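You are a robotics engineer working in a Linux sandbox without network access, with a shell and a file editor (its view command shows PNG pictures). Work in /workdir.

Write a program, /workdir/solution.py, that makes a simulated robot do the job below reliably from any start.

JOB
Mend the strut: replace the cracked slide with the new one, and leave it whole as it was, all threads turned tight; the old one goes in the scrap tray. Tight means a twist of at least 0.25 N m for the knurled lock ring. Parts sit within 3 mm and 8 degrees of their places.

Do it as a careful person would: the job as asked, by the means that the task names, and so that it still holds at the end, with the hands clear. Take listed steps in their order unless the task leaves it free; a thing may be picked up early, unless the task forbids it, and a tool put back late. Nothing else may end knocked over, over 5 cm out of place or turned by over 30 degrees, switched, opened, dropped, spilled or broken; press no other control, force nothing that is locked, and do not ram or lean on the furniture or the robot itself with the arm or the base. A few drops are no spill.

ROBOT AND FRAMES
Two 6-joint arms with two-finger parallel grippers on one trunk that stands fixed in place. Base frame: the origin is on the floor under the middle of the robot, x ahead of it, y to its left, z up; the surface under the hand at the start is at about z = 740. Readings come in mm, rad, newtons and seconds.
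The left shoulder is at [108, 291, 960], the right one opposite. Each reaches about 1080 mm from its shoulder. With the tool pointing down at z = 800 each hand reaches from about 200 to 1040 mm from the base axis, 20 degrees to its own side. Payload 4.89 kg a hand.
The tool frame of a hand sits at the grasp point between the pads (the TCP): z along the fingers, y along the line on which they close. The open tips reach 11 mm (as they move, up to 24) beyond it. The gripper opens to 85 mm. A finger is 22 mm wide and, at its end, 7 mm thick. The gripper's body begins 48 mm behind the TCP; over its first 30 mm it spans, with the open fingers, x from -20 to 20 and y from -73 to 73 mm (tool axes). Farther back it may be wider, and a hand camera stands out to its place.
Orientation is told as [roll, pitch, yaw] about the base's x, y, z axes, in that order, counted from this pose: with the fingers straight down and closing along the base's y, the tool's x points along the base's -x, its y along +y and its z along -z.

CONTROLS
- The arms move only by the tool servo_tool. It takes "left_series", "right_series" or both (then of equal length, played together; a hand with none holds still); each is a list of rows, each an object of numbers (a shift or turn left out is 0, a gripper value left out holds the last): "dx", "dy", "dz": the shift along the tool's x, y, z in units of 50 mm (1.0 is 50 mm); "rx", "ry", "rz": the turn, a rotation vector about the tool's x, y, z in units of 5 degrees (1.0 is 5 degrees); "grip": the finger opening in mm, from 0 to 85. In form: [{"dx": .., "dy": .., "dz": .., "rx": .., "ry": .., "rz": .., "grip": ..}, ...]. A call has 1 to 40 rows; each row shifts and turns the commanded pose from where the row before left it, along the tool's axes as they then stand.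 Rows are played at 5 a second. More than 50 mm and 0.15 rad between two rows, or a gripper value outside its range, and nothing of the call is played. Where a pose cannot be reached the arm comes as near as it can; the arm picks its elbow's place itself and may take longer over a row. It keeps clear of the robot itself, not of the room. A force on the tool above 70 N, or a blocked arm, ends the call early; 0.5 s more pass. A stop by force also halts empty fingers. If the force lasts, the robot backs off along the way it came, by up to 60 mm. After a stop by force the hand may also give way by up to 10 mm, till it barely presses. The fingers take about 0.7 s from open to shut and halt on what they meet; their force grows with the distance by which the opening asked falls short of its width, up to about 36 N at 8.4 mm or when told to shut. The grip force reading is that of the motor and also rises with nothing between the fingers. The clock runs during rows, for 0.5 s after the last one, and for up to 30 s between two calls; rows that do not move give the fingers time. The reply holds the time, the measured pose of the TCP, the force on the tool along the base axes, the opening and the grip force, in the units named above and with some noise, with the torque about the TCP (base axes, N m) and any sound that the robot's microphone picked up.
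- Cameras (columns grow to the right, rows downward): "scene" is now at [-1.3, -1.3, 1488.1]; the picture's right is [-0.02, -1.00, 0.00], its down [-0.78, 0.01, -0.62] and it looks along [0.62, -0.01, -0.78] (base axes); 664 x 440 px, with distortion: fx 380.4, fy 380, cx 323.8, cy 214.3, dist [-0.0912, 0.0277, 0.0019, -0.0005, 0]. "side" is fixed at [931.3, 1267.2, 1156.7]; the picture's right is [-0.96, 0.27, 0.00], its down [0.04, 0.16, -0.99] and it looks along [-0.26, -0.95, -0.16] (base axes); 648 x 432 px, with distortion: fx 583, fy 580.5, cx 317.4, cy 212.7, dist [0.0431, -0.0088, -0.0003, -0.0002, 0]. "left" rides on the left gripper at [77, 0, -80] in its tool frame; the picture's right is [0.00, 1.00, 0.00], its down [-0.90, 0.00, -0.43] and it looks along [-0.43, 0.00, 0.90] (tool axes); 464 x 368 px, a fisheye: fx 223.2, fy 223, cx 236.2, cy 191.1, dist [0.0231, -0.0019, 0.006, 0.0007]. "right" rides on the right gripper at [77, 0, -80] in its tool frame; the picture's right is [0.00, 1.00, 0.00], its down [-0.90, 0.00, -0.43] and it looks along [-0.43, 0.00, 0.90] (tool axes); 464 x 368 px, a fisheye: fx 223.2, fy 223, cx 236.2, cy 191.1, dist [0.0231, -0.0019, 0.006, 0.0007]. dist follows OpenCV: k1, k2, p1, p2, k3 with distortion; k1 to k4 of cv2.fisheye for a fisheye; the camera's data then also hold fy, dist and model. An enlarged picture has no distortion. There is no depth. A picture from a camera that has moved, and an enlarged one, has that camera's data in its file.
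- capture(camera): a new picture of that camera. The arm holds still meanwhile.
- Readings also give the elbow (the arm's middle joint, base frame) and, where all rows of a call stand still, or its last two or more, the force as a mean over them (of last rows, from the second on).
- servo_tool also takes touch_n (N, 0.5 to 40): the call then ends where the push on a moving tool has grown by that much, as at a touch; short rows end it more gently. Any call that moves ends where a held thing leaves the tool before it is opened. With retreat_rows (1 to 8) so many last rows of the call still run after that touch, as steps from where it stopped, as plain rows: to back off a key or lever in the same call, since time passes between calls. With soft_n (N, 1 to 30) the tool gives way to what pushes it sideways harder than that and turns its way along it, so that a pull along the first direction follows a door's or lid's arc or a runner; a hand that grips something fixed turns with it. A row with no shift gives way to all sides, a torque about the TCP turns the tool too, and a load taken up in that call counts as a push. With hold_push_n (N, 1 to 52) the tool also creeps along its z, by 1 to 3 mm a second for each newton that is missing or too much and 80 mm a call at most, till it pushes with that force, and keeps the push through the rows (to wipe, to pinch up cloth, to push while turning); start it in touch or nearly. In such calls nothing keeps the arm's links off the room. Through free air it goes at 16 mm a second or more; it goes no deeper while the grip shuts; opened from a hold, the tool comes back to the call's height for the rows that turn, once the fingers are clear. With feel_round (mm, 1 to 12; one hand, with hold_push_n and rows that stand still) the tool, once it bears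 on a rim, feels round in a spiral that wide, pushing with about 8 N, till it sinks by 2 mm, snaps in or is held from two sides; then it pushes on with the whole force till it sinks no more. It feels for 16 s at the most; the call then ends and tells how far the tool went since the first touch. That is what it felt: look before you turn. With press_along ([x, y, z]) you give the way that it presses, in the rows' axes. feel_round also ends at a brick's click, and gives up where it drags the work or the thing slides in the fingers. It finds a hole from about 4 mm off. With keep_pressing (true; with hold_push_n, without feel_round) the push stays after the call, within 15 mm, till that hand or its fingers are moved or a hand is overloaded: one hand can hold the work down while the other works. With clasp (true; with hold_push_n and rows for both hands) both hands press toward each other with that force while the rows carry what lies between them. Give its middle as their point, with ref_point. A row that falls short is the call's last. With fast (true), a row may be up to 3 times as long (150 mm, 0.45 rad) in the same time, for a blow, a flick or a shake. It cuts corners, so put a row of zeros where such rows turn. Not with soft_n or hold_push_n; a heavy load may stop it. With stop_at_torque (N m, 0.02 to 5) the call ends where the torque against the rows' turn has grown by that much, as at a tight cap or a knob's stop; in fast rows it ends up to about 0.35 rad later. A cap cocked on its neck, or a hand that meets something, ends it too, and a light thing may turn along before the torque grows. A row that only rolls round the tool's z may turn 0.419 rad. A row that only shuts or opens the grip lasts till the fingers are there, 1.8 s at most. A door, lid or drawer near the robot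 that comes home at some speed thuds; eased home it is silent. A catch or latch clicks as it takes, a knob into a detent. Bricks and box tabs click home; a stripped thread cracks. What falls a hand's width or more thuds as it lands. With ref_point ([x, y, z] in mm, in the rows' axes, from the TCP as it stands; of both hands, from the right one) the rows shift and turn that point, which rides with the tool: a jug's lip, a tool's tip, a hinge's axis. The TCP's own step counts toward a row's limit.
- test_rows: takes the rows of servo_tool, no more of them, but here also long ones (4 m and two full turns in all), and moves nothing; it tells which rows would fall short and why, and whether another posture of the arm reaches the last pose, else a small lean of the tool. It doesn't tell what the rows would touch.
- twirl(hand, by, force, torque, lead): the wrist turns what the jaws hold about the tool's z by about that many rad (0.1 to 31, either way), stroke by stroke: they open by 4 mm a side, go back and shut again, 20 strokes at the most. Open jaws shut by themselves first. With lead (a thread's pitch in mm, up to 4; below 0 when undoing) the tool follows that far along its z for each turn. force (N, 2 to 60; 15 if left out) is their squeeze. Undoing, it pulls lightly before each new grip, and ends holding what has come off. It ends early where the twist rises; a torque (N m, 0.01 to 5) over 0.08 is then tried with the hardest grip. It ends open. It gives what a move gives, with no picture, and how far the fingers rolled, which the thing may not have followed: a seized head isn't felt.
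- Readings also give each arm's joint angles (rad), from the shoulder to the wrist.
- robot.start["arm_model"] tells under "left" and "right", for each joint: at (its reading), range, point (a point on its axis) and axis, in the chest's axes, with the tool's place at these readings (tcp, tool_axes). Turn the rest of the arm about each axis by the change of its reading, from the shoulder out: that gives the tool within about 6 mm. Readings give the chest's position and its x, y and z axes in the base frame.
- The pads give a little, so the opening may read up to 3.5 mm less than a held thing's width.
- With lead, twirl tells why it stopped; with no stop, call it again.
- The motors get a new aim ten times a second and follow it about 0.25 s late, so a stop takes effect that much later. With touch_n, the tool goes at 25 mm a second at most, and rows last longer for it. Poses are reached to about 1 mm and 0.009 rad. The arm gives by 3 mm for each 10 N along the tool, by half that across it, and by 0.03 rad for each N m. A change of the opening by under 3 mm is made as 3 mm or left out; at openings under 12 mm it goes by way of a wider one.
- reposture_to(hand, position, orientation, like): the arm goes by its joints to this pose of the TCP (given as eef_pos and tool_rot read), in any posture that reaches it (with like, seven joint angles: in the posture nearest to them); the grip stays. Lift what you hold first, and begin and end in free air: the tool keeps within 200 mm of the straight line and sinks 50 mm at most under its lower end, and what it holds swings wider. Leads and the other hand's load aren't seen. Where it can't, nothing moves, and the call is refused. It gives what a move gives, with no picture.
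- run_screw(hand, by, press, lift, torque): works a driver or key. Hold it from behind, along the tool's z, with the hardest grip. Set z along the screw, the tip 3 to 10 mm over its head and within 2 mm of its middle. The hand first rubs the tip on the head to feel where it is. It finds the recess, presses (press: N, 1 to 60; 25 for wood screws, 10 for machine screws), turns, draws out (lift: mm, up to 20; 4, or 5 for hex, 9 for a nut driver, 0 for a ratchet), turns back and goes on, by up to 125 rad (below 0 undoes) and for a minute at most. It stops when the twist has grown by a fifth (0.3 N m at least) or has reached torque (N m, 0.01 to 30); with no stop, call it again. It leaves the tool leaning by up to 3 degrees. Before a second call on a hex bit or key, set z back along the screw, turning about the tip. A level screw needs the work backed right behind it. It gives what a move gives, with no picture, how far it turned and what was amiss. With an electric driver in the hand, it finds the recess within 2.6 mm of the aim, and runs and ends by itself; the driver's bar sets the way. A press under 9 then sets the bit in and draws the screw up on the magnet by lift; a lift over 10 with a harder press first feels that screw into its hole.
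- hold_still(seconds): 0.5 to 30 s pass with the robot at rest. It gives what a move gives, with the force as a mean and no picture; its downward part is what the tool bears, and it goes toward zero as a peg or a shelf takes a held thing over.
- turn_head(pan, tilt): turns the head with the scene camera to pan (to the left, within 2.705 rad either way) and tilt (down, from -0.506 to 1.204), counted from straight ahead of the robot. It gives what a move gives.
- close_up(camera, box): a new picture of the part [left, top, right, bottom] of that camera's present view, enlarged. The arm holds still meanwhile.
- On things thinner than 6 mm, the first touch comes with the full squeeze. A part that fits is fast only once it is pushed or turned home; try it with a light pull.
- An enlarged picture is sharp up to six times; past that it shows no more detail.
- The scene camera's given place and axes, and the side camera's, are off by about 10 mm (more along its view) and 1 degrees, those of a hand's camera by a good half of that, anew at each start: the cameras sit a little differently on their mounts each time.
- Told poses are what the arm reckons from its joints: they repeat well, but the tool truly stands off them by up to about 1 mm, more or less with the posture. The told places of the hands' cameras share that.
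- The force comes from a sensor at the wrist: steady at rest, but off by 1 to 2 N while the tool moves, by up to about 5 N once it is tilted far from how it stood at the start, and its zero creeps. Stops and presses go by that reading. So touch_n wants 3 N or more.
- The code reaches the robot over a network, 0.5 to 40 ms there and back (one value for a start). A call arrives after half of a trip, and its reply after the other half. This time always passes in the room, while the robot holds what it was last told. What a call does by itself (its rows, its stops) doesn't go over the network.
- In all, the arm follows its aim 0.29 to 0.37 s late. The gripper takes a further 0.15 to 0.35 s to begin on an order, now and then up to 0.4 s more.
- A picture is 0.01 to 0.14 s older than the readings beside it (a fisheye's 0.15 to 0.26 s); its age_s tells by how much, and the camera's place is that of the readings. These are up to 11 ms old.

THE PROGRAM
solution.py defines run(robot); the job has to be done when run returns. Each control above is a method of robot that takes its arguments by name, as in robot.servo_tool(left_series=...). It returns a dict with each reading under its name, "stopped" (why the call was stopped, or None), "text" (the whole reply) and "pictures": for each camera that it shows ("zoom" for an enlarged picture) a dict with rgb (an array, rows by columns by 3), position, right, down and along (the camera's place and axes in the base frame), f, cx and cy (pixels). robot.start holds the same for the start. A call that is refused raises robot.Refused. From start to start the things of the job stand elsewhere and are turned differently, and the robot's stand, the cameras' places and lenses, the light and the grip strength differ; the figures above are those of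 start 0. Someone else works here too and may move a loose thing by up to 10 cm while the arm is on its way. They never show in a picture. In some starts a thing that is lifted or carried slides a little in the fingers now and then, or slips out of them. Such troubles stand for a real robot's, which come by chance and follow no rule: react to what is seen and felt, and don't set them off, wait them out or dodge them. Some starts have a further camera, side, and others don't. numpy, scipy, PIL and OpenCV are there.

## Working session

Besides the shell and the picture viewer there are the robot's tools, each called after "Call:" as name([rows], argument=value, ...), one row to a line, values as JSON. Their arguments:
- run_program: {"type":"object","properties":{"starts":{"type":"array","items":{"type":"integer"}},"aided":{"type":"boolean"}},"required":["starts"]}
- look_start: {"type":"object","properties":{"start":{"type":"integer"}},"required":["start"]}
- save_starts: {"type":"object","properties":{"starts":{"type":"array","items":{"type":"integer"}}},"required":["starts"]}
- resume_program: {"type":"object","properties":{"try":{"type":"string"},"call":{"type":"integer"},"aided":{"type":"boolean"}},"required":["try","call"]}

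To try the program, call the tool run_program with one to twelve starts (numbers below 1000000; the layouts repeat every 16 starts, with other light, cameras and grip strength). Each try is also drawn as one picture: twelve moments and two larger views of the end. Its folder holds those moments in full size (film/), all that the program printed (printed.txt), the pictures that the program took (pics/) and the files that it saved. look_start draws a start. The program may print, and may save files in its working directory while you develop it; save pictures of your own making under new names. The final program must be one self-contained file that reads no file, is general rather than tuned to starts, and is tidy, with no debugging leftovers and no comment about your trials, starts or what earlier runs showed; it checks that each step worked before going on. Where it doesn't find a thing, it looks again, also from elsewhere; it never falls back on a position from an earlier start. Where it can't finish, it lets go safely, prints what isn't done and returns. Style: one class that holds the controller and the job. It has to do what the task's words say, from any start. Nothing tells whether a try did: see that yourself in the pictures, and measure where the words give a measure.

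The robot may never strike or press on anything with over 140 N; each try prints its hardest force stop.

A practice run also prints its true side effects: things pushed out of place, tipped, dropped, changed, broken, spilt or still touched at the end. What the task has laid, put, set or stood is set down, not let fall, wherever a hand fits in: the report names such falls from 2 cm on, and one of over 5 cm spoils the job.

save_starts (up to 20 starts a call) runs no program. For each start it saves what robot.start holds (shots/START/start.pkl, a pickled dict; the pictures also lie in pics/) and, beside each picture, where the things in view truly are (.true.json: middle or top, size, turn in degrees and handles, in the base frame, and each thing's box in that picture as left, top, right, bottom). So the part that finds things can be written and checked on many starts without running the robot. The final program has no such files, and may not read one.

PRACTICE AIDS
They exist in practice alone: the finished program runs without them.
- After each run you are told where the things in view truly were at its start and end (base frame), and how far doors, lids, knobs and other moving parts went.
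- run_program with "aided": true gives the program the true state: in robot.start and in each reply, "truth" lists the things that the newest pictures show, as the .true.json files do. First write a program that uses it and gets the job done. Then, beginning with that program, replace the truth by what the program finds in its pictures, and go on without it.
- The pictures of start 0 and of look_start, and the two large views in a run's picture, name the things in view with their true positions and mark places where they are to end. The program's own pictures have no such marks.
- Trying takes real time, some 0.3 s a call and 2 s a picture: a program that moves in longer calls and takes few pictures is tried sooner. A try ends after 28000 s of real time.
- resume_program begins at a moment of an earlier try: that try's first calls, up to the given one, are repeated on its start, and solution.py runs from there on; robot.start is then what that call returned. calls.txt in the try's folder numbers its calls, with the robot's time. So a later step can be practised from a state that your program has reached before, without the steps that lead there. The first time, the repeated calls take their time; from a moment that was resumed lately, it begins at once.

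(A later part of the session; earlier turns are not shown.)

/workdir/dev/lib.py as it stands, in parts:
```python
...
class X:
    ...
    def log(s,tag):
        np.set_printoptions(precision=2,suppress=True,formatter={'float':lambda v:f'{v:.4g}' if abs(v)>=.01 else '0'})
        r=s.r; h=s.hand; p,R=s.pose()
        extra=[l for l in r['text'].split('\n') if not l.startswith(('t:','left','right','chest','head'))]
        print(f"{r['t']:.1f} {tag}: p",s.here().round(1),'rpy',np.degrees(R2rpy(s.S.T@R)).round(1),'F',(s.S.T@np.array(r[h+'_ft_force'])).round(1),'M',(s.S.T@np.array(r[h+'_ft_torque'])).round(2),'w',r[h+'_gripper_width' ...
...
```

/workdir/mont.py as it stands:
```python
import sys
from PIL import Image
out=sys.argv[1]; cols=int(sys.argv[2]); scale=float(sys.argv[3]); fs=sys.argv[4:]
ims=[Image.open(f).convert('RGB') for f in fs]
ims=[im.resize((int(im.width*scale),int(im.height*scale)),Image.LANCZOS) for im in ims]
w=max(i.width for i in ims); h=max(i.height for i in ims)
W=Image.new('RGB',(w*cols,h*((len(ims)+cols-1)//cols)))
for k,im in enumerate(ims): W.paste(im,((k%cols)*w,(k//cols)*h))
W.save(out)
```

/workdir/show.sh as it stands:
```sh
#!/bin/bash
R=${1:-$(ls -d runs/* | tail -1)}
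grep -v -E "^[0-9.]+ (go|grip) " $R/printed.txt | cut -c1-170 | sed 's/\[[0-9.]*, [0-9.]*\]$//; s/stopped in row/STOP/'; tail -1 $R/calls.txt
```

```bash
cd /workdir; cat dev/e10.py; cat dev/e9.py; cat dev/e8.py; ./show.sh runs/014_start9 | tail -50
```

```text
def run(robot):
    x=X(robot,'left',(689.2,131.2),45)
    x.go([210,110,230],x.T(0),grip=50); x.go([209.7,109.6,36.3]); x.grip(0); x.go([210,110,215]); x.go([0,0,215]); x.go([0,0,112],step=8,touch_n=6); x.grip(42); x.look('spacer'); x.go([0,0,230])
    x.go([139.7,110,200],x.T(-46),grip=50); x.go([139.7,110,25]); x.grip(0); x.go([140,110,205]); x.go([0,0,205],x.T(-110)); x.go([0,0,205],x.T(-180)); x.go([0,0,124],step=8,touch_n=6); x.grip(42); x.look('collar'); x.go([0,0,230])
    x.go([0,0,230],x.T(-90))
    x.go([50,110,200],x.T(0),grip=55); x.go([49.9,109.6,26]); x.grip(0); x.go([50,110,205]); x.go([0,0,205],x.T(90)); x.go([0,0,140],step=8,touch_n=5); x.look('ring')
    for k in range(9):
        x.spin(180,0.75,step=12,stop_at_torque=0.15); x.look('ring','collar')
        if x.r['stopped']: break
        x.grip(48); x.spin(-180); x.grip(0)
    for k in range(3):
        x.spin(20,0,step=2,stop_at_torque=0.08,); x.play([{},{},{}]); x.log('still'); x.look('ring','collar')
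    x.grip(50); x.look('ring','collar'); x.by([0,0,90])
    x.save()
def run(robot):
    x=X(robot,'left',(689.2,131.2),45)
    x.S=np.eye(3); x.O=np.zeros(3)
    x.log=lambda t:None; x.sync=lambda h:None
    def rep(tag):
        p,R=x.pose(); print(tag,p,(p-x.cp).round(1),np.degrees(Rot.from_matrix(R@x.cR.T).as_rotvec()).round(1))
    x.go([700,400,1060],x.T(45,15),still=3); rep('s')
    for k in range(6): x.by([5.3,0,0],still=3); rep('x')
    for k in range(5): x.by([0,0,-5.3],still=3); rep('z')
    for k in range(5): x.by([2.2,2.2,0],still=3); rep('xy')
    for k in range(5):
        x.play([{'rz':.8,'dx':.1},{'rz':-.8,'dx':0},{},{}]); x.by(-x.cR[:,0]*5,still=3); rep('loop')
def run(robot):
    x=X(robot,'left',(689.2,131.2),45)
    R=x.T(0,0,-17); g=x.tip([120.3,0,68],R,17)
    x.go(g+[0,0,35],R); x.look('tube'); x.zoom([30,0,98],60); x.by([0,0,-45],step=3,touch_n=5); x.look('tube','crack'); x.grip(36); x.look('tube','crack'); x.zoom([30,0,78],60); x.by([0,0,130])
    R=x.T(-90,-15); x.go([-100,114.6,200],R,grip=28); x.go([-100,114.6,29.2]); x.grip(0); x.by([0,0,120]); x.look('pin')
    g=x.tip([30,27.5,68],R,21.3)
    x.go(g+[0,35,40])
    for off in ([0,0],[1,0],[-1,0],[0,1],[0,-1],[2,0],[0,2],[0,-2],[0,0]):
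        x.go(g+[off[0],30,off[1]]); x.look('pin'); x.by([0,-33,0],step=3,touch_n=8,tag=f'off {off}'); x.look('pin','tube','crack')
    x.grip(28); x.by([0,10,40]); x.look('pin','tube','crack'); x.zoom([30,10,68],70); x.by([0,0,110])
    x.save()
    T spacer sleeve [-0.3 0 94] -132.0 3 
    T strap collar [-10.2 0 112] -136.0 3 
    T knurled lock ring [-0.3 0 130] -135.0 0 
320.8 spin 180: p [-0.1 -0.8 148.4] rpy [-0.1 0.3 -90.2] F [-0.1 -0.7 3.3] M [-0.05 0.13 0.02] w 38.0 g 32.3 
    T strap collar [-10.2 0 112] -136.0 3 
    T knurled lock ring [-0.3 0 130] 46.0 0 
324.6 spin -180: p [0.4 0 147.4] rpy [-0.1 0 90] F [-0.1 -0.9 0.8] M [0.13 -0.01 -0.02] w 48.1 g 0.1 
329.9 spin 180: p [0.1 -0.6 146.7] rpy [0 0 -90.1] F [-0.4 -0.3 3] M [0.04 -0.04 0.02] w 38.0 g 32.1 
    T strap collar [-10.2 0 112] -136.0 3 
    T knurled lock ring [-0.3 0 129] -134.0 0 
333.6 spin -180: p [0.6 -0.4 146] rpy [-0.2 -0.1 90] F [-0.2 -0.1 0] M [0.02 -0.04 -0.03] w 48.1 g 0.1 
339.6 spin 180: p [0 -0.4 145.1] rpy [-0.1 0 -90.1] F [0.2 0.4 3.2] M [-0.04 0.04 0.02] w 38.0 g 31.9 
    T strap collar [-10.2 0 112] -136.0 3 
    T knurled lock ring [-0.3 0 128] 45.0 0 
343.4 spin -180: p [0 -0.6 144.2] rpy [0 -0.1 90.1] F [-0.6 -0.3 0] M [0.03 -0.1 -0.02] w 48.1 g 0.0 
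349.2 spin 180: p [-0.1 0 143.6] rpy [0 -0.1 -90.1] F [0.1 0.2 2.8] M [0 -0.04 0.02] w 38.0 g 32.0 
    T strap collar [-10.2 0 112] -136.0 3 
    T knurled lock ring [-0.3 0 127] -135.0 0 
353.0 spin -180: p [-0.2 -0.2 143.1] rpy [0.1 0.3 89.9] F [-0.5 0.2 0.3] M [-0.04 -0.06 -0.01] w 48.1 g 0.0 
358.6 spin 180: p [-0.1 -0.7 142.5] rpy [0 0.1 -90.4] F [-0.7 -0.4 2.9] M [0.06 -0.08 0.04] w 38.0 g 32.0 
    T strap collar [-10.9 0.7 111] -137.0 2 
    T knurled lock ring [-0.3 0 127] 45.0 0 
362.3 spin -180: p [0.2 -0.6 141.5] rpy [-0.1 -0.1 89.9] F [-0.8 -0.1 1.2] M [0 -0.11 -0.02] w 48.1 g 0.0 
368.8 spin 180: p [-0.1 -0.1 140.7] rpy [0 -0.1 -72.9] F [0.3 -0.4 1] M [0.04 -0.02 -0.22] w 38.0 g 31.1 STOP 15 (left hand): the torque grew by the amount aske
    T strap collar [-2.4 9.2 111] 150.0 0 
    T knurled lock ring [-0.3 0 126] -117.0 0 
369.7 spin 20: p [-0.1 -0.1 140.7] rpy [0 -0.1 -72.5] F [0.7 -0.3 -0.2] M [0.03 0.07 -0.21] w 38.0 g 31.4 STOP 2 (left hand): the torque grew by the amount aske
371.0 still: p [-0.1 -0.1 140.7] rpy [0 -0.1 -72.3] F [0.7 -0.3 -0.3] M [0.04 0.04 -0.19] w 38.0 g 31.7 
    T strap collar [-2.4 9.2 111] 150.0 0 
    T knurled lock ring [-0.3 0 126] -117.0 0 
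371.9 spin 20: p [-0.1 -0.1 140.7] rpy [0 -0.1 -73] F [-0.1 -0.4 0.3] M [0.03 -0.04 -0.21] w 38.0 g 31.4 STOP 2 (left hand): the torque grew by the amount asked
373.2 still: p [-0.1 -0.1 140.7] rpy [0 -0.1 -72.8] F [-0.4 0.2 0.3] M [-0.04 -0.11 -0.2] w 38.0 g 30.8 
    T strap collar [-1.7 9.9 111] 150.0 0 
    T knurled lock ring [-0.3 0 126] -118.0 0 
374.2 spin 20: p [-0.1 -0.1 140.7] rpy [0 -0.1 -73.6] F [-0.4 -0.1 0.3] M [0.01 -0.09 -0.22] w 38.0 g 31.6 STOP 3 (left hand): the torque grew by the amount ask
375.4 still: p [-0.1 -0.1 140.7] rpy [0 -0.1 -73.4] F [-0.7 0.7 1.4] M [-0.02 -0.08 -0.23] w 38.0 g 31.9 
    T strap collar [-1.7 9.9 111] 149.0 0 
    T knurled lock ring [-0.3 0 126] -118.0 0 
    T strap collar [-1.7 9.9 111] 149.0 0 
    T knurled lock ring [-0.3 0 126] -118.0 0 
377.8 by [ 0  0 90]: p [-0.3 0.1 230.5] rpy [0 -0.1 -72.9] F [-0.1 -0.1 0.5] M [0.01 -0.02 -0.02] w 50.0 g 0.0 
291 377.8 s servo_tool
```

```bash
cd /workdir
ls runs/003_start1/pics | grep png | tr '\n' ' '; ls runs/009_start9/pics | grep png | tr '\n' ' '; python3 -c "
import pickle
for r in ['003_start1','005_start0','008_start9','009_start9','010_start9','011_start9','014_start9']:
    s=pickle.load(open(f'runs/{r}/shots.pkl','rb')); print(r,len(s),sum('box' in p for p in s))
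s=pickle.load(open('runs/003_start1/shots.pkl','rb'))
print({k:(v if k!='rgb' else v.shape) for k,v in s[1].items() if k!='truth'})
print({k:(v if k!='rgb' else v.shape) for k,v in s[0].items() if k!='truth'})
st=pickle.load(open('shots/1/start.pkl','rb')); print(st.keys()); print({k:(v if k!='rgb' else v.shape) for k,v in st['pictures']['scene'].items()}); print(st['arm_model']['right'])
"; python3 -c "import numpy,scipy,cv2,sys;print(numpy.__version__,scipy.__version__,cv2.__version__,sys.version)"
```

```text
000_left.png 000_right.png 000_scene.png 000_side.png 005_right.png 006_zoom.png 010_right.png 011_zoom.png 015_right.png 016_zoom.png 017_zoom.png 018_zoom.png 020_right.png 021_zoom.png 022_zoom.png 023_zoom.png 028_right.png 029_zoom.png 030_zoom.png 032_right.png 033_zoom.png 035_right.png 036_zoom.png 123_zoom.png 130_left.png 132_left.png 133_zoom.png 138_left.png 141_left.png 142_zoom.png 148_left.png 150_left.png 151_zoom.png 153_left.png 154_zoom.png 157_left.png 158_zoom.png 162_left.png 163_zoom.png 170_left.png 177_left.png 178_zoom.png 182_left.png 183_zoom.png 003_start1 19 12
005_start0 14 4
008_start9 20 3
009_start9 20 8
010_start9 11 1
011_start9 26 3
014_start9 13 0
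{'position': array([ 602.4, -193.6, 1080.4]), 'right': array([-0.0022,  1.    , -0.0022]), 'down': array([0.9022, 0.0029, 0.4314]), 'along': array([ 0.4314, -0.0011, -0.9022]), 'f': 483.0, 'cx': 233.7, 'cy': 268.5, 'age_s': 0.249, 'rgb': (464, 464, 3), 'tag': '', 'pose': (array([ 679.5, -194.3, 1001.1]), array([[-9.99998000e-01, -1.99999767e-03,  1.99999833e-06],
       [-1.99999867e-03,  9.99997500e-01, -9.99997833e-04],
       [ 0.00000000e+00, -9.99999833e-04, -9.99999500e-01]])), 'cam': 'right', 'box': [140, 101, 331, 253]}
{'position': array([ 602.4, -193.5, 1080.4]), 'right': array([-0.0021,  1.    , -0.0022]), 'down': array([0.9022, 0.0029, 0.4314]), 'along': array([ 0.4314, -0.0011, -0.9022]), 'f': 223.2, 'cx': 236.2, 'cy': 191.1, 'fy': 223.0, 'dist': array([ 0.0231, -0.0019,  0.006 ,  0.0007]), 'model': 'fisheye', 'age_s': 0.229, 'rgb': (368, 464, 3), 'tag': '', 'pose': (array([ 679.5, -194.3, 1001.1]), array([[-9.99998000e-01, -1.99999767e-03,  1.99999833e-06],
       [-1.99999867e-03,  9.99997500e-01, -9.99997833e-04],
       [ 0.00000000e+00, -9.99999833e-04, -9.99999500e-01]])), 'cam': 'right'}
dict_keys(['stopped', 'text', 't', 'left_eef_pos', 'left_tool_rot', 'left_ft_force', 'left_ft_torque', 'left_gripper_width', 'left_grip_force', 'left_joint angles', 'left_elbow', 'right_eef_pos', 'right_tool_rot', 'right_ft_force', 'right_ft_torque', 'right_gripper_width', 'right_grip_force', 'right_joint angles', 'right_elbow', 'chest position', 'chest axes', 'head pan, tilt', 'pictures', 'arm_model'])
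{'position': array([ 2.0000e-01, -2.1600e+01,  1.4935e+03]), 'right': array([-0.2438, -0.9698,  0.    ]), 'down': array([-0.7216,  0.1814, -0.6681]), 'along': array([ 0.648 , -0.1629, -0.7441]), 'f': 374.3, 'cx': 323.8, 'cy': 214.3, 'fy': 373.9, 'dist': array([-0.0912,  0.0277,  0.0019, -0.0005,  0.    ]), 'model': 'radial', 'age_s': 0.026, 'rgb': (440, 664, 3)}
{'at': [-0.31206, -0.33249, 0.0, 1.92894, 1.59715, 1.57289, -0.31381], 'range': [[-2.96706, 2.96706], [-1.65806, 1.95477], [0.0, 0.0], [0.03491, 2.86234], [-1.15192, 4.76475], [-2.96706, 2.96706], [-3.05433, 3.05433]], 'point': [[60.0, -420.0, 0.0], [102.4, -288.7, 0.0], [102.4, -288.7, 0.0], [-69.9, -370.7, 401.7], [303.0, -491.0, 391.7], [342.0, -370.2, 391.7], [437.2, -401.1, 291.8]], 'axis': [[0.0, 0.0, 1.0], [0.307, 0.9517, 0.0], [0.0, 0.0, 0.0], [0.307, 0.9517, 0.0], [-0.307, -0.9517, 0.0], [-0.9517, 0.307, -0.0008], [0.0001, -0.0023, -1.0]], 'slides': [False, False, False, False, False, False, False], 'tcp': [437.2, -401.4, 149.7], 'tool_axes': [[-1.0, -0.0018, -0.0001], [-0.0018, 1.0, -0.0023], [0.0001, -0.0023, -1.0]]}
2.3.5 1.16.1 4.12.0 3.13.15 (main, Aug  5 2026, 12:25:43) [GCC 15.3.0]
```

```bash
cd /workdir; P=runs/003_start1/pics; python3 mont.py view/a.png 4 0.9 $P/006_zoom.png $P/011_zoom.png $P/016_zoom.png $P/017_zoom.png $P/018_zoom.png $P/021_zoom.png $P/022_zoom.png $P/023_zoom.png $P/029_zoom.png $P/030_zoom.png $P/033_zoom.png $P/036_zoom.png; P=runs/009_start9/pics;  python3 mont.py view/b.png 4 0.9 $P/123_zoom.png $P/133_zoom.png $P/142_zoom.png $P/151_zoom.png $P/154_zoom.png $P/158_zoom.png $P/163_zoom.png $P/178_zoom.png $P/130_left.png $P/141_left.png $P/157_left.png $P/182_left.png
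```

```text
(no output)
```

View /workdir/view/a.png

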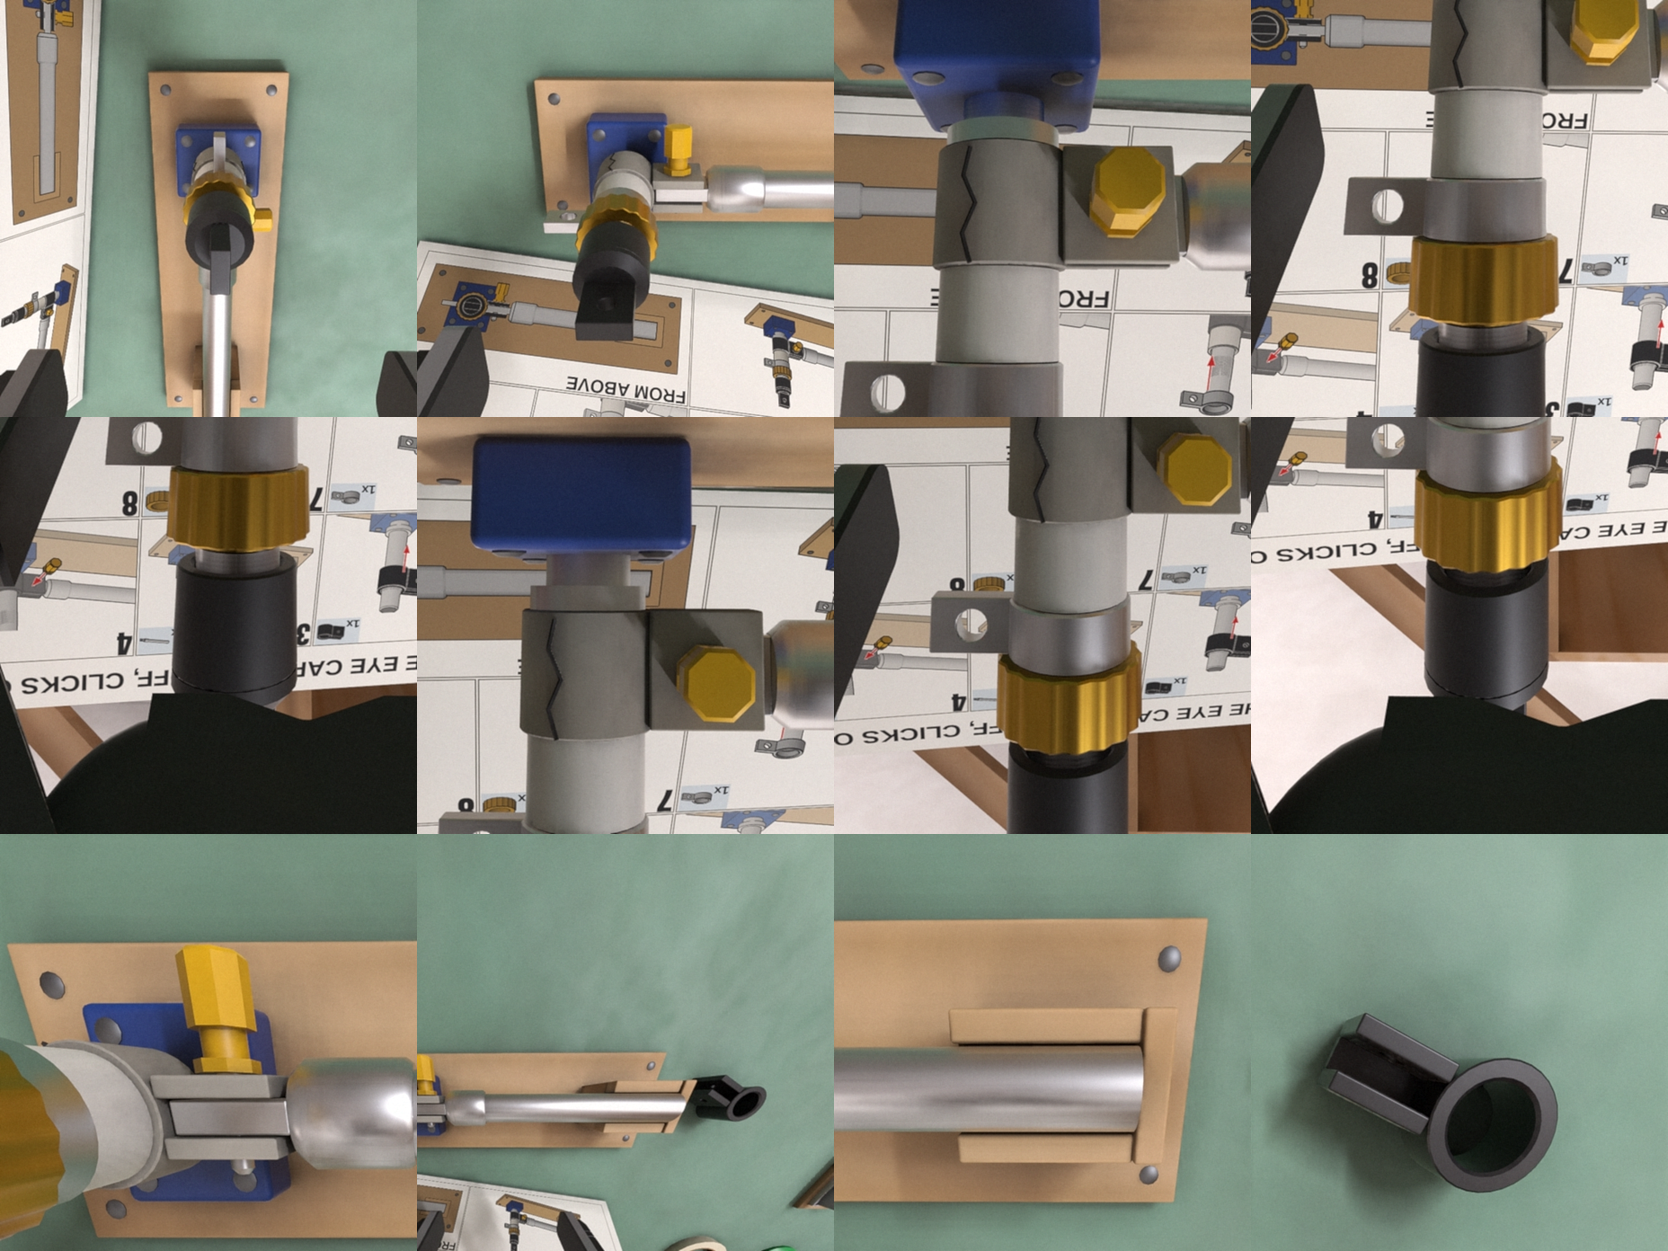

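View /workdir/view/b.png

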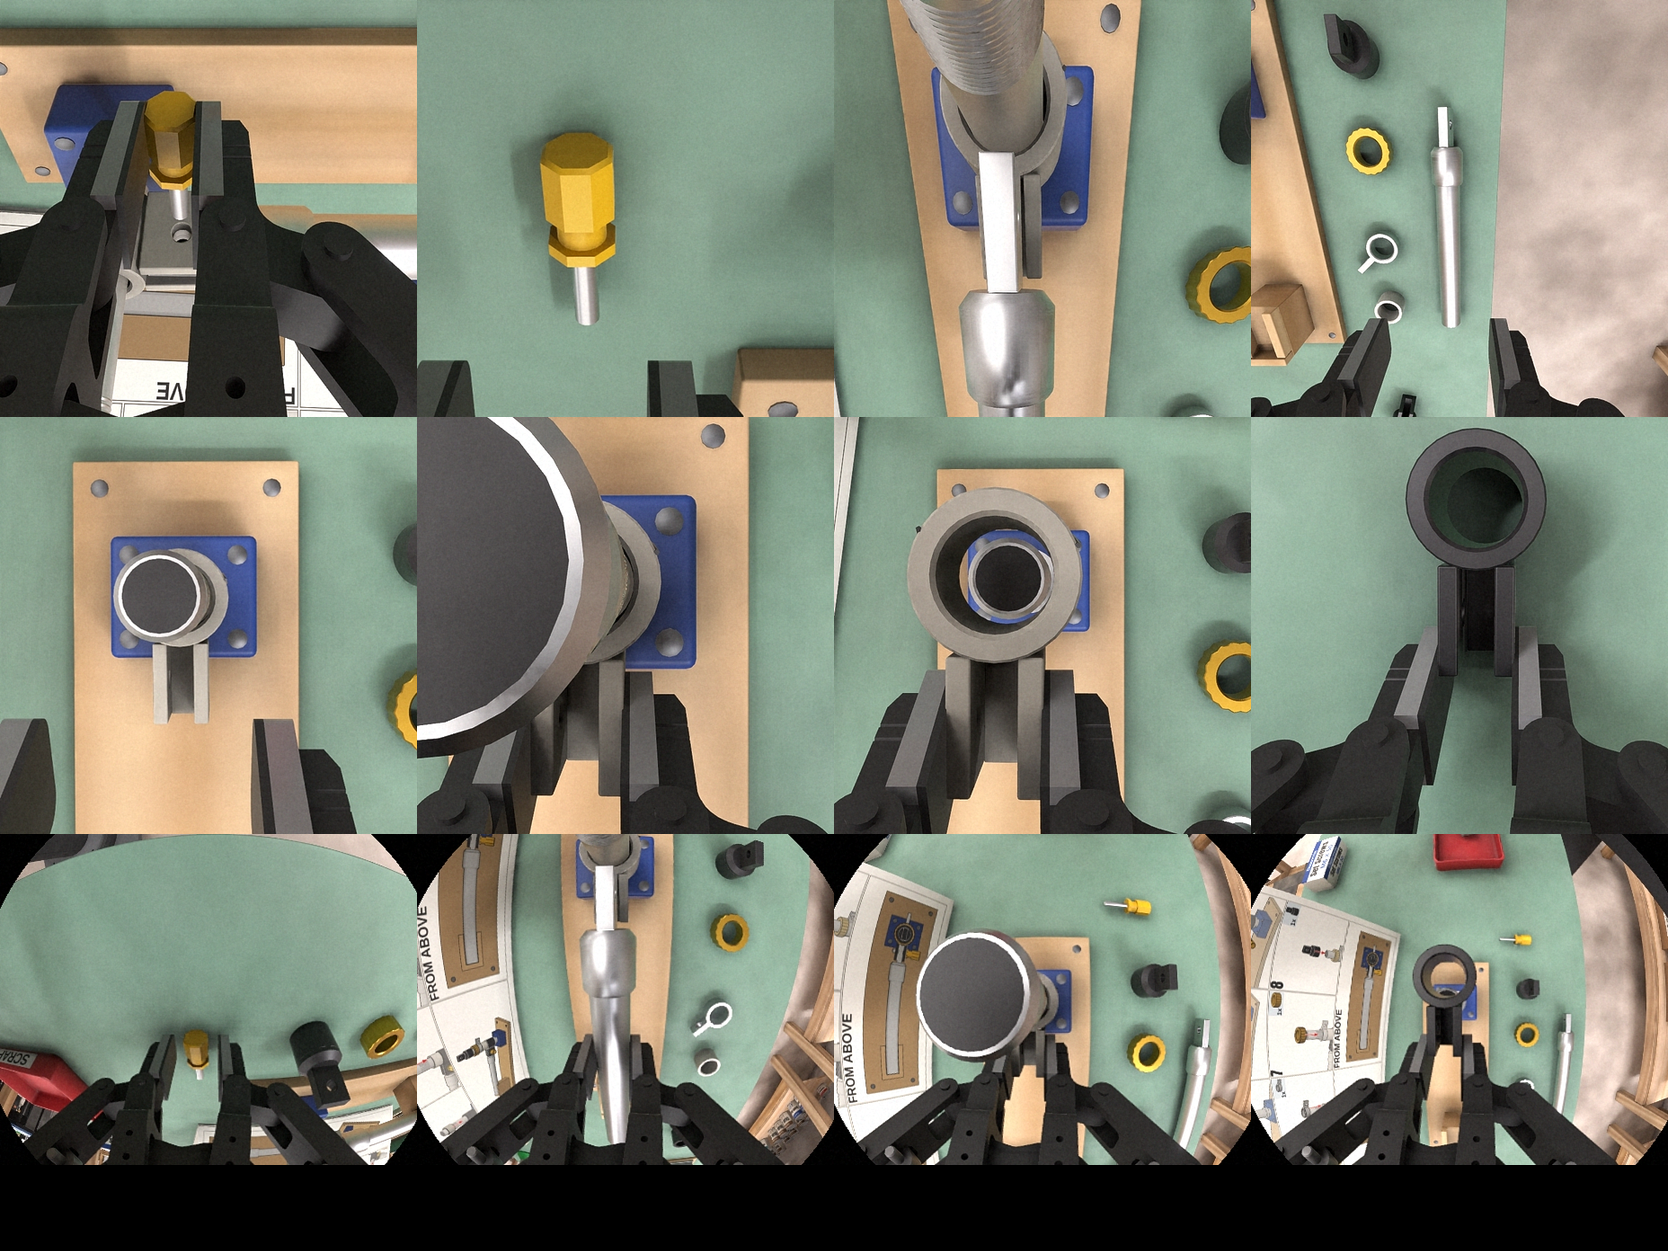

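```bash
mkdir -p /workdir/src; cd /workdir; cat > src/a_geometry.py <<'E'
"""Mend the strut: swap the cracked slide for the new one and put the strut together again.

Lengths are in mm, poses are 4 x 4 matrices. The strut's frame has its origin on the bench under
the post, x along the brace tube and z up; the pin's knob is on its +y side.
"""
from collections import namedtuple
from functools import lru_cache
from itertools import product

import cv2
import numpy as np
from numpy.linalg import inv, norm
from scipy.spatial import ConvexHull
from scipy.spatial.transform import Rotation

Shape = namedtuple("Shape", "points tangents faces sharp solids")
Solid = namedtuple("Solid", "corners planes centre radius")


# ---------------------------------------------------------------- geometry

def frame(shift=(0, 0, 0), yaw=0, pitch=0, roll=0):
    pose = np.eye(4)
    pose[:3, :3] = Rotation.from_euler("xyz", [roll, pitch, yaw], degrees=True).as_matrix()
    pose[:3, 3] = shift
    return pose


def twist(step):
    """The pose of a shift step[:3] with a rotation vector step[3:]."""
    pose = np.eye(4)
    pose[:3, :3] = Rotation.from_rotvec(step[3:]).as_matrix()
    pose[:3, 3] = step[:3]
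    return pose


def untwist(pose):
    return np.r_[pose[:3, 3], Rotation.from_matrix(pose[:3, :3]).as_rotvec()]


def apply(pose, points):
    return np.asarray(points, float) @ pose[:3, :3].T + pose[:3, 3]


def box(xs, ys, zs):
    return np.array(list(product(xs, ys, zs)), float)


def lathe(profile, axis=2, at=(0, 0, 0), sides=40):
    """Corners of a convex body of revolution; the profile lists (radius, place along the axis)."""
    angles = (np.arange(sides) + 0.5) * 2 * np.pi / sides
    rings = [np.c_[r * np.cos(angles), r * np.sin(angles), np.full(sides, h)] for r, h in profile]
    return np.roll(np.vstack(rings), axis + 1, axis=1) + at


def rod(radius, low, high, **where):
    return lathe([(radius, low), (radius, high)], **where)


def shape(*bodies, spacing=1.0):
    """A union of convex bodies, with points sampled along all their edges."""
    points, tangents, faces, solids = [], [], [], []
    for corners in bodies:
        hull = ConvexHull(corners)
        normals = hull.equations[:, :3]
        for i, (simplex, neighbours) in enumerate(zip(hull.simplices, hull.neighbors)):
            for k, j in enumerate(neighbours):
                if j > i and normals[i] @ normals[j] < 0.9999:
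                    a, b = corners[np.delete(simplex, k)]
                    count = max(1, round(norm(b - a) / spacing))
                    points.append(a + np.outer((np.arange(count) + 0.5) / count, b - a))
                    tangents += [(b - a) / norm(b - a)] * count
                    faces += [normals[[i, j]]] * count
        centre = corners.mean(0)
        solids.append(Solid(corners, np.unique(hull.equations.round(5), axis=0), centre,
                            norm(corners - centre, axis=1).max()))
    faces = np.array(faces)
    sharp = (faces[:, 0] * faces[:, 1]).sum(1) < 0.8
    return Shape(np.vstack(points), np.array(tangents), faces, sharp, solids)


def hidden(points, eye, things):
    """Which points the (shape, pose) things hide from the eye."""
    mask = np.zeros(len(points), bool)
    for body, pose in things:
        back = inv(pose)
        start = apply(back, points)
        rays = apply(back, eye) - start
        reach = norm(rays, axis=1)
        rays /= reach[:, None]
        for solid in body.solids:
            near = np.flatnonzero(~mask & (norm(np.cross(solid.centre - start, rays), axis=1) < solid.radius))
            slope = rays[near] @ solid.planes[:, :3].T
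            height = start[near] @ solid.planes[:, :3].T + solid.planes[:, 3] + 0.02
            cut = -height / np.where(np.abs(slope) < 1e-9, 1e-9, slope)
            enter = np.where(slope < 0, cut, 0).max(1, initial=0)
            leave = np.minimum(np.where(slope >= 0, cut, np.inf).min(1, initial=np.inf), reach[near])
            mask[near] = leave > enter
    return mask
E
cat > src/b_vision.py <<'E'


# ---------------------------------------------------------------- vision

BINS = 12


def project(lens, points):
    """Pixels of points given in a camera's own frame."""
    x, y, z = np.moveaxis(points, -1, 0)
    if lens.get("model") == "fisheye":
        off = np.hypot(x, y) + 1e-9
        angle = np.arctan2(off, z)
        gain = angle * np.polyval([*lens["dist"][::-1], 1], np.minimum(angle, 1.6) ** 2) / off
        a, b = x * gain, y * gain
    else:
        a, b = x / np.maximum(z, 1), y / np.maximum(z, 1)
        if "dist" in lens:
            k1, k2, p1, p2, k3 = lens["dist"]
            r2 = np.minimum(a * a + b * b, 4)
            gain = np.polyval([k3, k2, k1, 1], r2)
            a, b = (a * gain + 2 * p1 * a * b + p2 * (r2 + 2 * a * a),
                    b * gain + 2 * p2 * a * b + p1 * (r2 + 2 * b * b))
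    return np.stack([lens["cx"] + lens["f"] * a, lens["cy"] + lens.get("fy", lens["f"]) * b], -1)


def camera_pose(picture):
    pose = np.eye(4)
    axes = np.c_[picture["right"], picture["down"], picture["along"]]
    pose[:3, :3] = Rotation.from_matrix(axes).as_matrix()
    pose[:3, 3] = picture["position"]
    return pose


def edge_maps(rgb):
    """Edge points to a fraction of a pixel, and per direction the distance to the nearest and its number."""
    image = cv2.GaussianBlur(np.log(rgb.astype(np.float32) + 25), (0, 0), 1.1)
    gx, gy = (cv2.Sobel(image, cv2.CV_32F, k, 1 - k, scale=1 / 8) for k in (1, 0))
    xx, yy, xy = (gx * gx).mean(2), (gy * gy).mean(2), (gx * gy).mean(2)
    strength = np.sqrt((xx + yy + np.hypot(xx - yy, 2 * xy)) / 2)
    angle = np.arctan2(2 * xy, xx - yy) / 2
    cols, rows = np.meshgrid(*(np.arange(n, dtype=np.float32) for n in strength.shape[::-1]))
    before, after = (cv2.remap(strength, cols + s * np.cos(angle), rows + s * np.sin(angle), cv2.INTER_LINEAR,
                               borderValue=1e3) for s in (-1, 1))
    floor = np.clip(3.5 * np.percentile(strength, 35), 0.012, 0.03)
    ridge = (strength > floor) & (strength >= before) & (strength > after)
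    slide = (after - before) / np.maximum(2 * (2 * strength - before - after), 1e-9)
    places = np.dstack([cols + slide * np.cos(angle), rows + slide * np.sin(angle)])
    distances, nearest = [], []
    for k in range(BINS):
        chosen = ridge & (np.abs(np.sin(angle - k * np.pi / BINS)) < 0.3)
        chosen[0, 0] = True
        distance, label = cv2.distanceTransformWithLabels((~chosen).astype(np.uint8), cv2.DIST_L2, 5,
                                                          labelType=cv2.DIST_LABEL_PIXEL)
        distances.append(distance)
        nearest.append(np.flatnonzero(chosen).astype(np.int32)[label - 1])
    return places.reshape(-1, 2), np.array(distances), np.array(nearest)


def outline(view, body, pose, others, most=500):
    """The visible edge points of a posed shape: their numbers and their normals in the picture."""
    eye = view["pose"][:3, 3]
    facing = np.einsum("nfk,nk->nf", body.faces, apply(inv(pose), eye) - body.points) > 0
    index = np.flatnonzero((facing[:, 0] != facing[:, 1]) | (body.sharp & facing[:, 0]))
    to_camera = inv(view["pose"]) @ pose
    pixels = project(view, apply(to_camera, body.points[index]))
    index = index[((pixels > 3) & (pixels < np.array(view["rgb"].shape[1::-1]) - 4)).all(1)]
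    index = index[::len(index) // (2 * most) + 1]
    index = index[~hidden(apply(pose, body.points[index]), eye, [(body, pose), *others, *view["hand"]])]
    ends = [project(view, apply(to_camera, body.points[index] + s * body.tangents[index])) for s in (-0.2, 0.2)]
    along = ends[1] - ends[0]
    length = norm(along, axis=1)
    keep = length > 0.3 * np.median(length) if len(index) else np.zeros(0, bool)
    return index[keep], (along[keep] / length[keep, None])[:, ::-1] * [1, -1]


def lookup(view, pixels, normals, table):
    bins = np.round(np.arctan2(normals[:, 1], normals[:, 0]) * BINS / np.pi).astype(int) % BINS
    cols, rows = np.moveaxis(np.clip(pixels.round(), 0, np.array(table.shape[:0:-1]) - 1).astype(int), -1, 0)
    return table[bins, rows, cols]


def edge_scores(views, body, pose, others, shifts, slack, most=120):
    """For each shift of the pose, the share of its outline that has an edge within about slack mm."""
    total, count = np.zeros(len(shifts)), 0
    for view in views:
        index, normals = outline(view, body, pose, others, most)
        back = inv(view["pose"])
        points = apply(back @ pose, body.points[index])
        width = np.maximum(slack * view["f"] / norm(points, axis=1), 1.5)
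        pixels = project(view, points + (shifts @ back[:3, :3].T)[:, None])
        total += np.exp(-0.5 * (lookup(view, pixels, normals, view["edges"][1]) / width) ** 2).sum(1)
        count += len(index)
    return total / max(count, 20)


def refine(views, body, pose, others, spread, slack=2.0, mount_spread=np.zeros(6)):
    """Draws a shape's outline onto the edges in the views.

    spread tells how far the pose may be off along and about its own axes (mm, rad), mount_spread the same for
    the camera on its mount. Returns the pose and the correction of the mount.
    """
    scale = np.r_[spread, mount_spread]
    state = np.zeros(12)
    for width in np.geomspace(slack, 0.25, 6):
        posed = [dict(view, pose=view["pose"] @ twist(state[6:])) for view in views]
        outlines = [outline(view, body, pose @ twist(state[:6]), others) for view in posed]
        for _ in range(3):
            matrix, vector = np.eye(12), -state / np.maximum(scale, 1e-9)
            for view, (index, normals) in zip(views, outlines):
                to_camera = inv(view["pose"] @ twist(state[6:])) @ pose @ twist(state[:6])
                own = body.points[index]
                points = apply(to_camera, own)
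                pixels = project(view, points)
                found = view["edges"][0][lookup(view, pixels, normals, view["edges"][2])]
                per_mm = view["f"] / norm(points, axis=1)
                miss = norm(found - pixels, axis=1) / np.maximum(width * per_mm, 1.2)
                weight = np.exp(-0.25 * miss ** 2) / np.maximum(0.6 * per_mm, 2)
                pull = np.stack([((project(view, points + 0.01 * e) - pixels) * normals).sum(1) / 0.01
                                 for e in np.eye(3)], 1)
                own_pull = pull @ to_camera[:3, :3]
                rows = np.c_[own_pull, np.cross(own, own_pull), -pull, -np.cross(points, pull)]
                rows *= scale * weight[:, None]
                matrix += rows.T @ rows
                vector += rows.T @ (weight * ((found - pixels) * normals).sum(1))
            state += scale * np.linalg.solve(matrix, vector)
    return pose @ twist(state[:6]), twist(state[6:])
E
cat > dev/vt.py <<'E'
import sys,glob,pickle,json
exec(open('/workdir/src/a_geometry.py').read()); exec(open('/workdir/src/b_vision.py').read())
np.set_printoptions(precision=2,suppress=True,linewidth=200)
def mkview(p,mount=np.eye(4)):
    v=dict(p); v['tool']=p.get('pose'); v['told']=camera_pose(p); v['pose']=v['told']@mount; v['edges']=edge_maps(p['rgb']); v['hand']=[]; return v
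def overlay(view,things,others=(),sc=2,edges=False):
    im=cv2.resize(view['rgb'],None,fx=sc,fy=sc,interpolation=cv2.INTER_CUBIC).copy()
    if edges:
        m=view['edges'][1].min(0)==0
        for y,x in zip(*np.nonzero(m)): im[int(y*sc),int(x*sc)]=(0,255,255)
    for k,(b,T) in enumerate(things):
        idx,n=outline(view,b,T,[t for j,t in enumerate(things) if j!=k]+list(others),2000)
        px=project(view,apply(inv(view['pose'])@T,b.points[idx]))
        for p in px: cv2.circle(im,tuple(((p+.5)*sc-.5).round().astype(int).tolist()),1,(255,0,0),-1)
    return im
def sheet(ims,path,cols=3):
    h=max(i.shape[0] for i in ims); w=max(i.shape[1] for i in ims)
    W=np.zeros((h*((len(ims)+cols-1)//cols),w*cols,3),np.uint8)
    for k,i in enumerate(ims): W[k//cols*h:k//cols*h+i.shape[0],k%cols*w:k%cols*w+i.shape[1]]=i
    cv2.imwrite(path,W[:,:,::-1])
E
cat > dev/t1.py <<'E'
exec(open('dev/vt.py').read())
import time
print(open('shots/1/pics/000_scene.true.json').read()[:1500] if 0 else '')
sh=pickle.load(open('runs/003_start1/shots.pkl','rb'))
T={t['name']:t for t in sh[0]['truth']}
print(T['spacer sleeve']); 
for n in T: print(n,T[n].get('centre'),T[n].get('size'),T[n].get('foot_top_z'))
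t=time.time(); V=[mkview(p) for p in sh if 'box' in p]; print(time.time()-t)
sheet([overlay(v,[],edges=True,sc=1) for v in V],'view/a.png',4)
E
python3 dev/t1.py
```

```text
{'name': 'spacer sleeve', 'centre': [680.0, -195.0, 833.0], 'size': [30.0, 29.0, 22.0], 'yaw': -180.0, 'tilt': 0, 'foot_top_z': [822.0, 844.0]}
new slide [1014.0, -188.0, 755.0] [61.0, 32.0, 30.0] [740.0, 770.0]
brace tube [804.0, -195.0, 808.0] [212.0, 28.0, 28.0] [794.0, 822.0]
brace pin [710.0, -184.0, 808.0] [15.0, 15.0, 51.0] [799.0, 817.0]
spacer sleeve [680.0, -195.0, 833.0] [30.0, 29.0, 22.0] [822.0, 844.0]
strap collar [670.0, -195.0, 851.0] [53.0, 30.0, 14.0] [844.0, 858.0]
knurled lock ring [680.0, -195.0, 866.0] [38.0, 36.0, 16.0] [858.0, 874.0]
eye cap [680.0, -195.0, 907.0] [31.0, 31.0, 54.0] [880.0, 934.0]
cracked slide [694.0, -195.0, 807.0] [61.0, 32.0, 30.0] [792.0, 822.0]
scrap tray [386.0, -190.0, 755.0] [150.0, 120.0, 30.0] [740.0, 770.0]
strut leaflet [713.0, -395.0, 873.0] [420.0, 193.0, 265.0] [740.0, 1005.0]
1.0094819068908691
```

View /workdir/view/a.png

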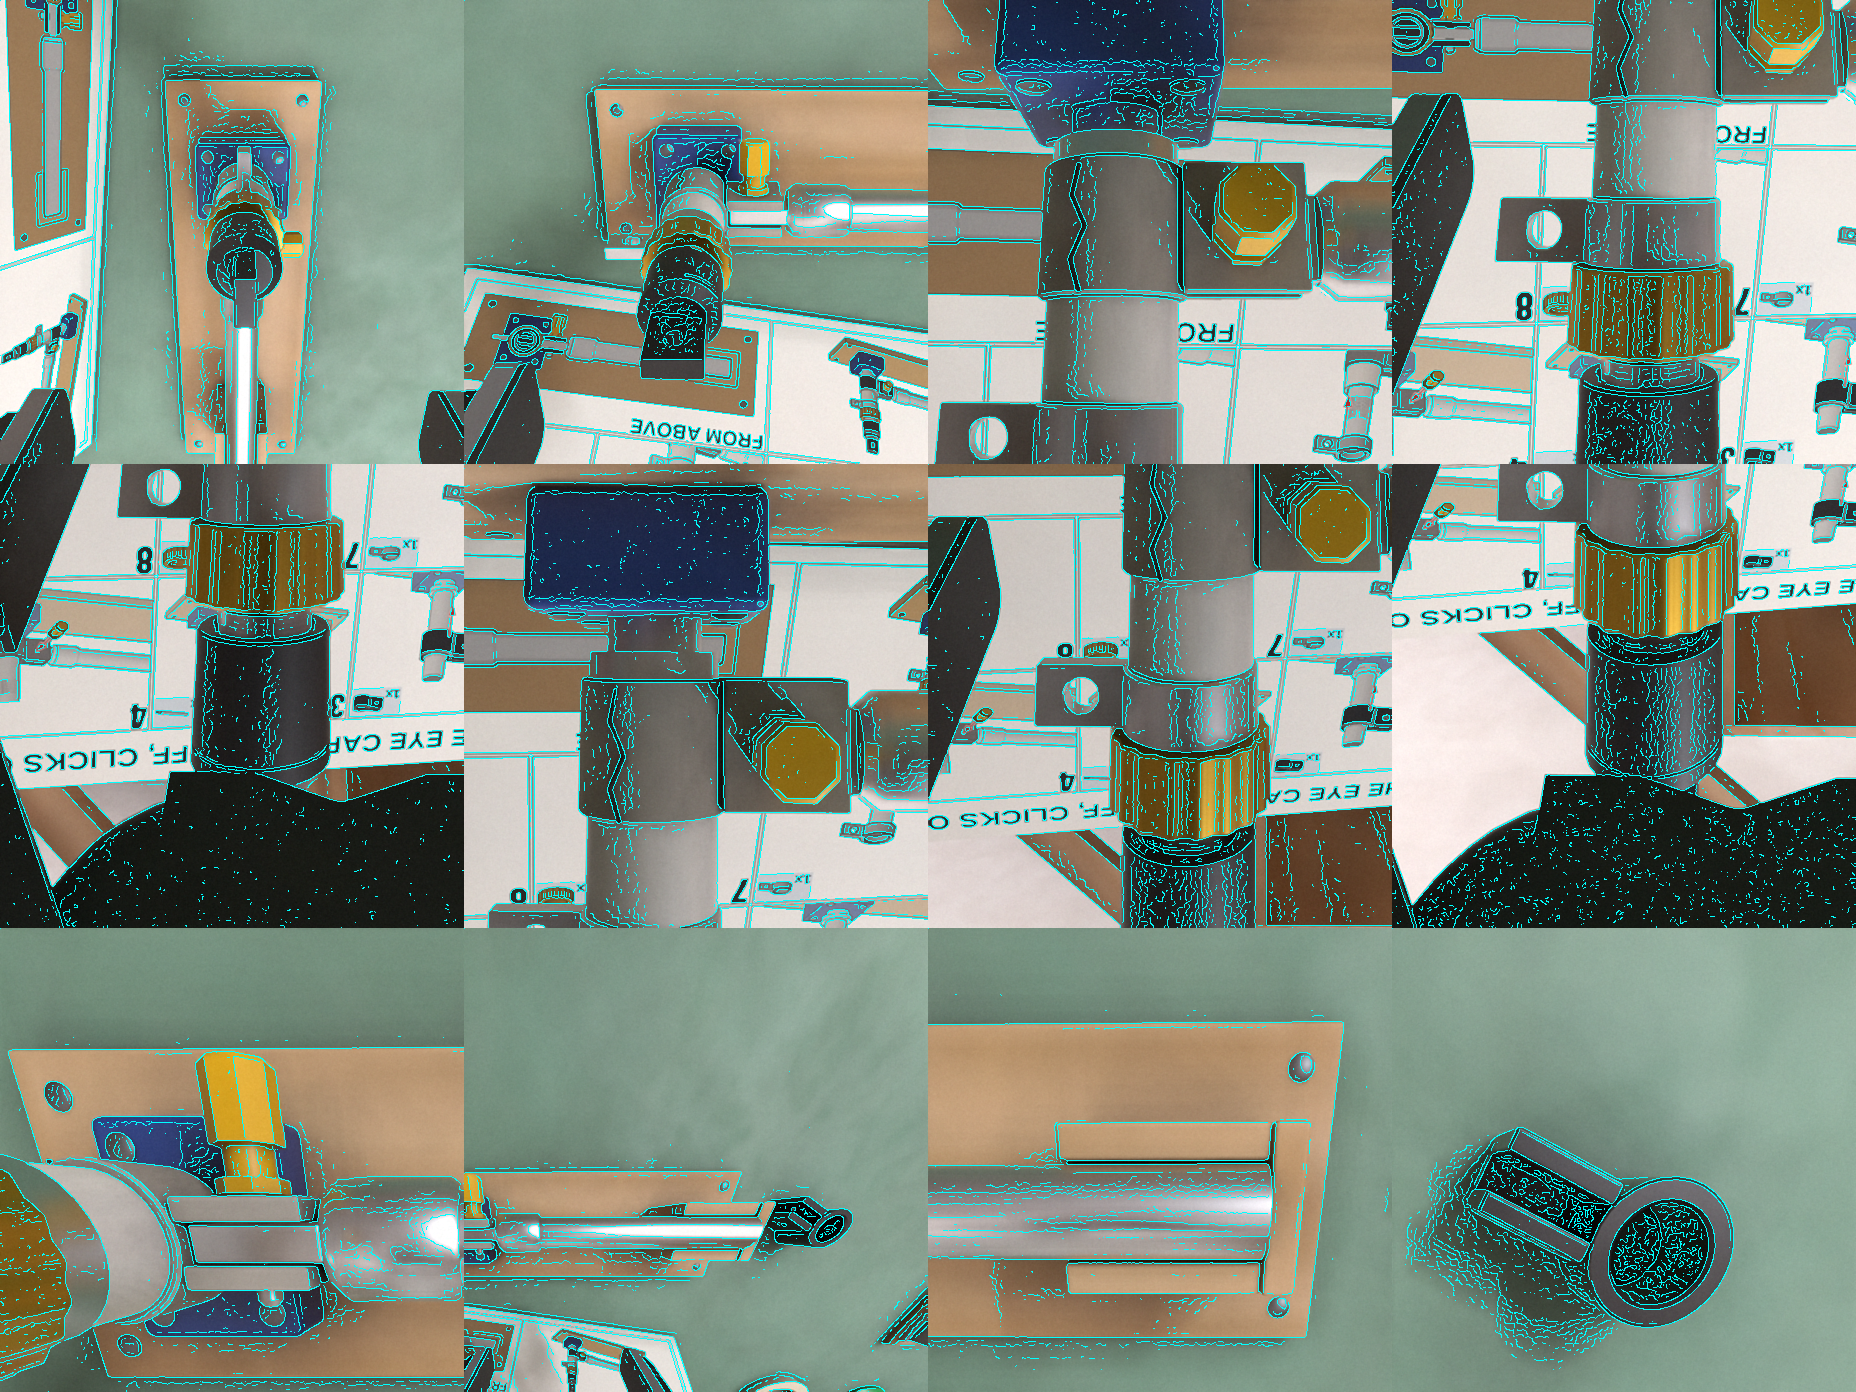

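```bash
cd /workdir; python3 - <<'E'
s=open('src/b_vision.py').read()
old=s[s.index("    image = cv2.GaussianBlur"):s.index("    slide = (after")]
new='''    image = cv2.GaussianBlur(np.log(rgb.astype(np.float32) + 60), (0, 0), 1.2)
    gx, gy = (cv2.Sobel(image, cv2.CV_32F, k, 1 - k, scale=1 / 8) for k in (1, 0))
    xx, yy, xy = (gx * gx).mean(2), (gy * gy).mean(2), (gx * gy).mean(2)
    strength = np.sqrt((xx + yy + np.hypot(xx - yy, 2 * xy)) / 2)
    angle = np.arctan2(2 * xy, xx - yy) / 2
    cols, rows = np.meshgrid(*(np.arange(n, dtype=np.float32) for n in strength.shape[::-1]))
    far_before, before, after, far_after = (
        cv2.remap(strength, cols + s * np.cos(angle), rows + s * np.sin(angle), cv2.INTER_LINEAR, borderValue=1e3)
        for s in (-3.5, -1, 1, 3.5))
    floor = np.clip(3.5 * np.percentile(strength, 35), 0.009, 0.02)
    ridge = (strength >= before) & (strength > after) & (strength > 1.4 * np.minimum(far_before, far_after) + floor)
    _, chain, facts, _ = cv2.connectedComponentsWithStats(ridge.astype(np.uint8))
    ridge &= facts[chain, cv2.CC_STAT_AREA] >= 7
'''
open('src/b_vision.py','w').write(s.replace(old,new))
E
cat > dev/t1.py <<'E'
exec(open('dev/vt.py').read())
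sh=pickle.load(open('runs/003_start1/shots.pkl','rb'))
V=[mkview(p) for p in sh if 'box' in p]; V=[V[i] for i in (0,1,5,8,10,11)]
sh=pickle.load(open('runs/009_start9/shots.pkl','rb'))
V+=[mkview(p) for p in sh if 'box' in p][:6]
sheet([overlay(v,[],edges=True,sc=1) for v in V],'view/a.png',4)
E
python3 dev/t1.py
```

```text
(no output)
```

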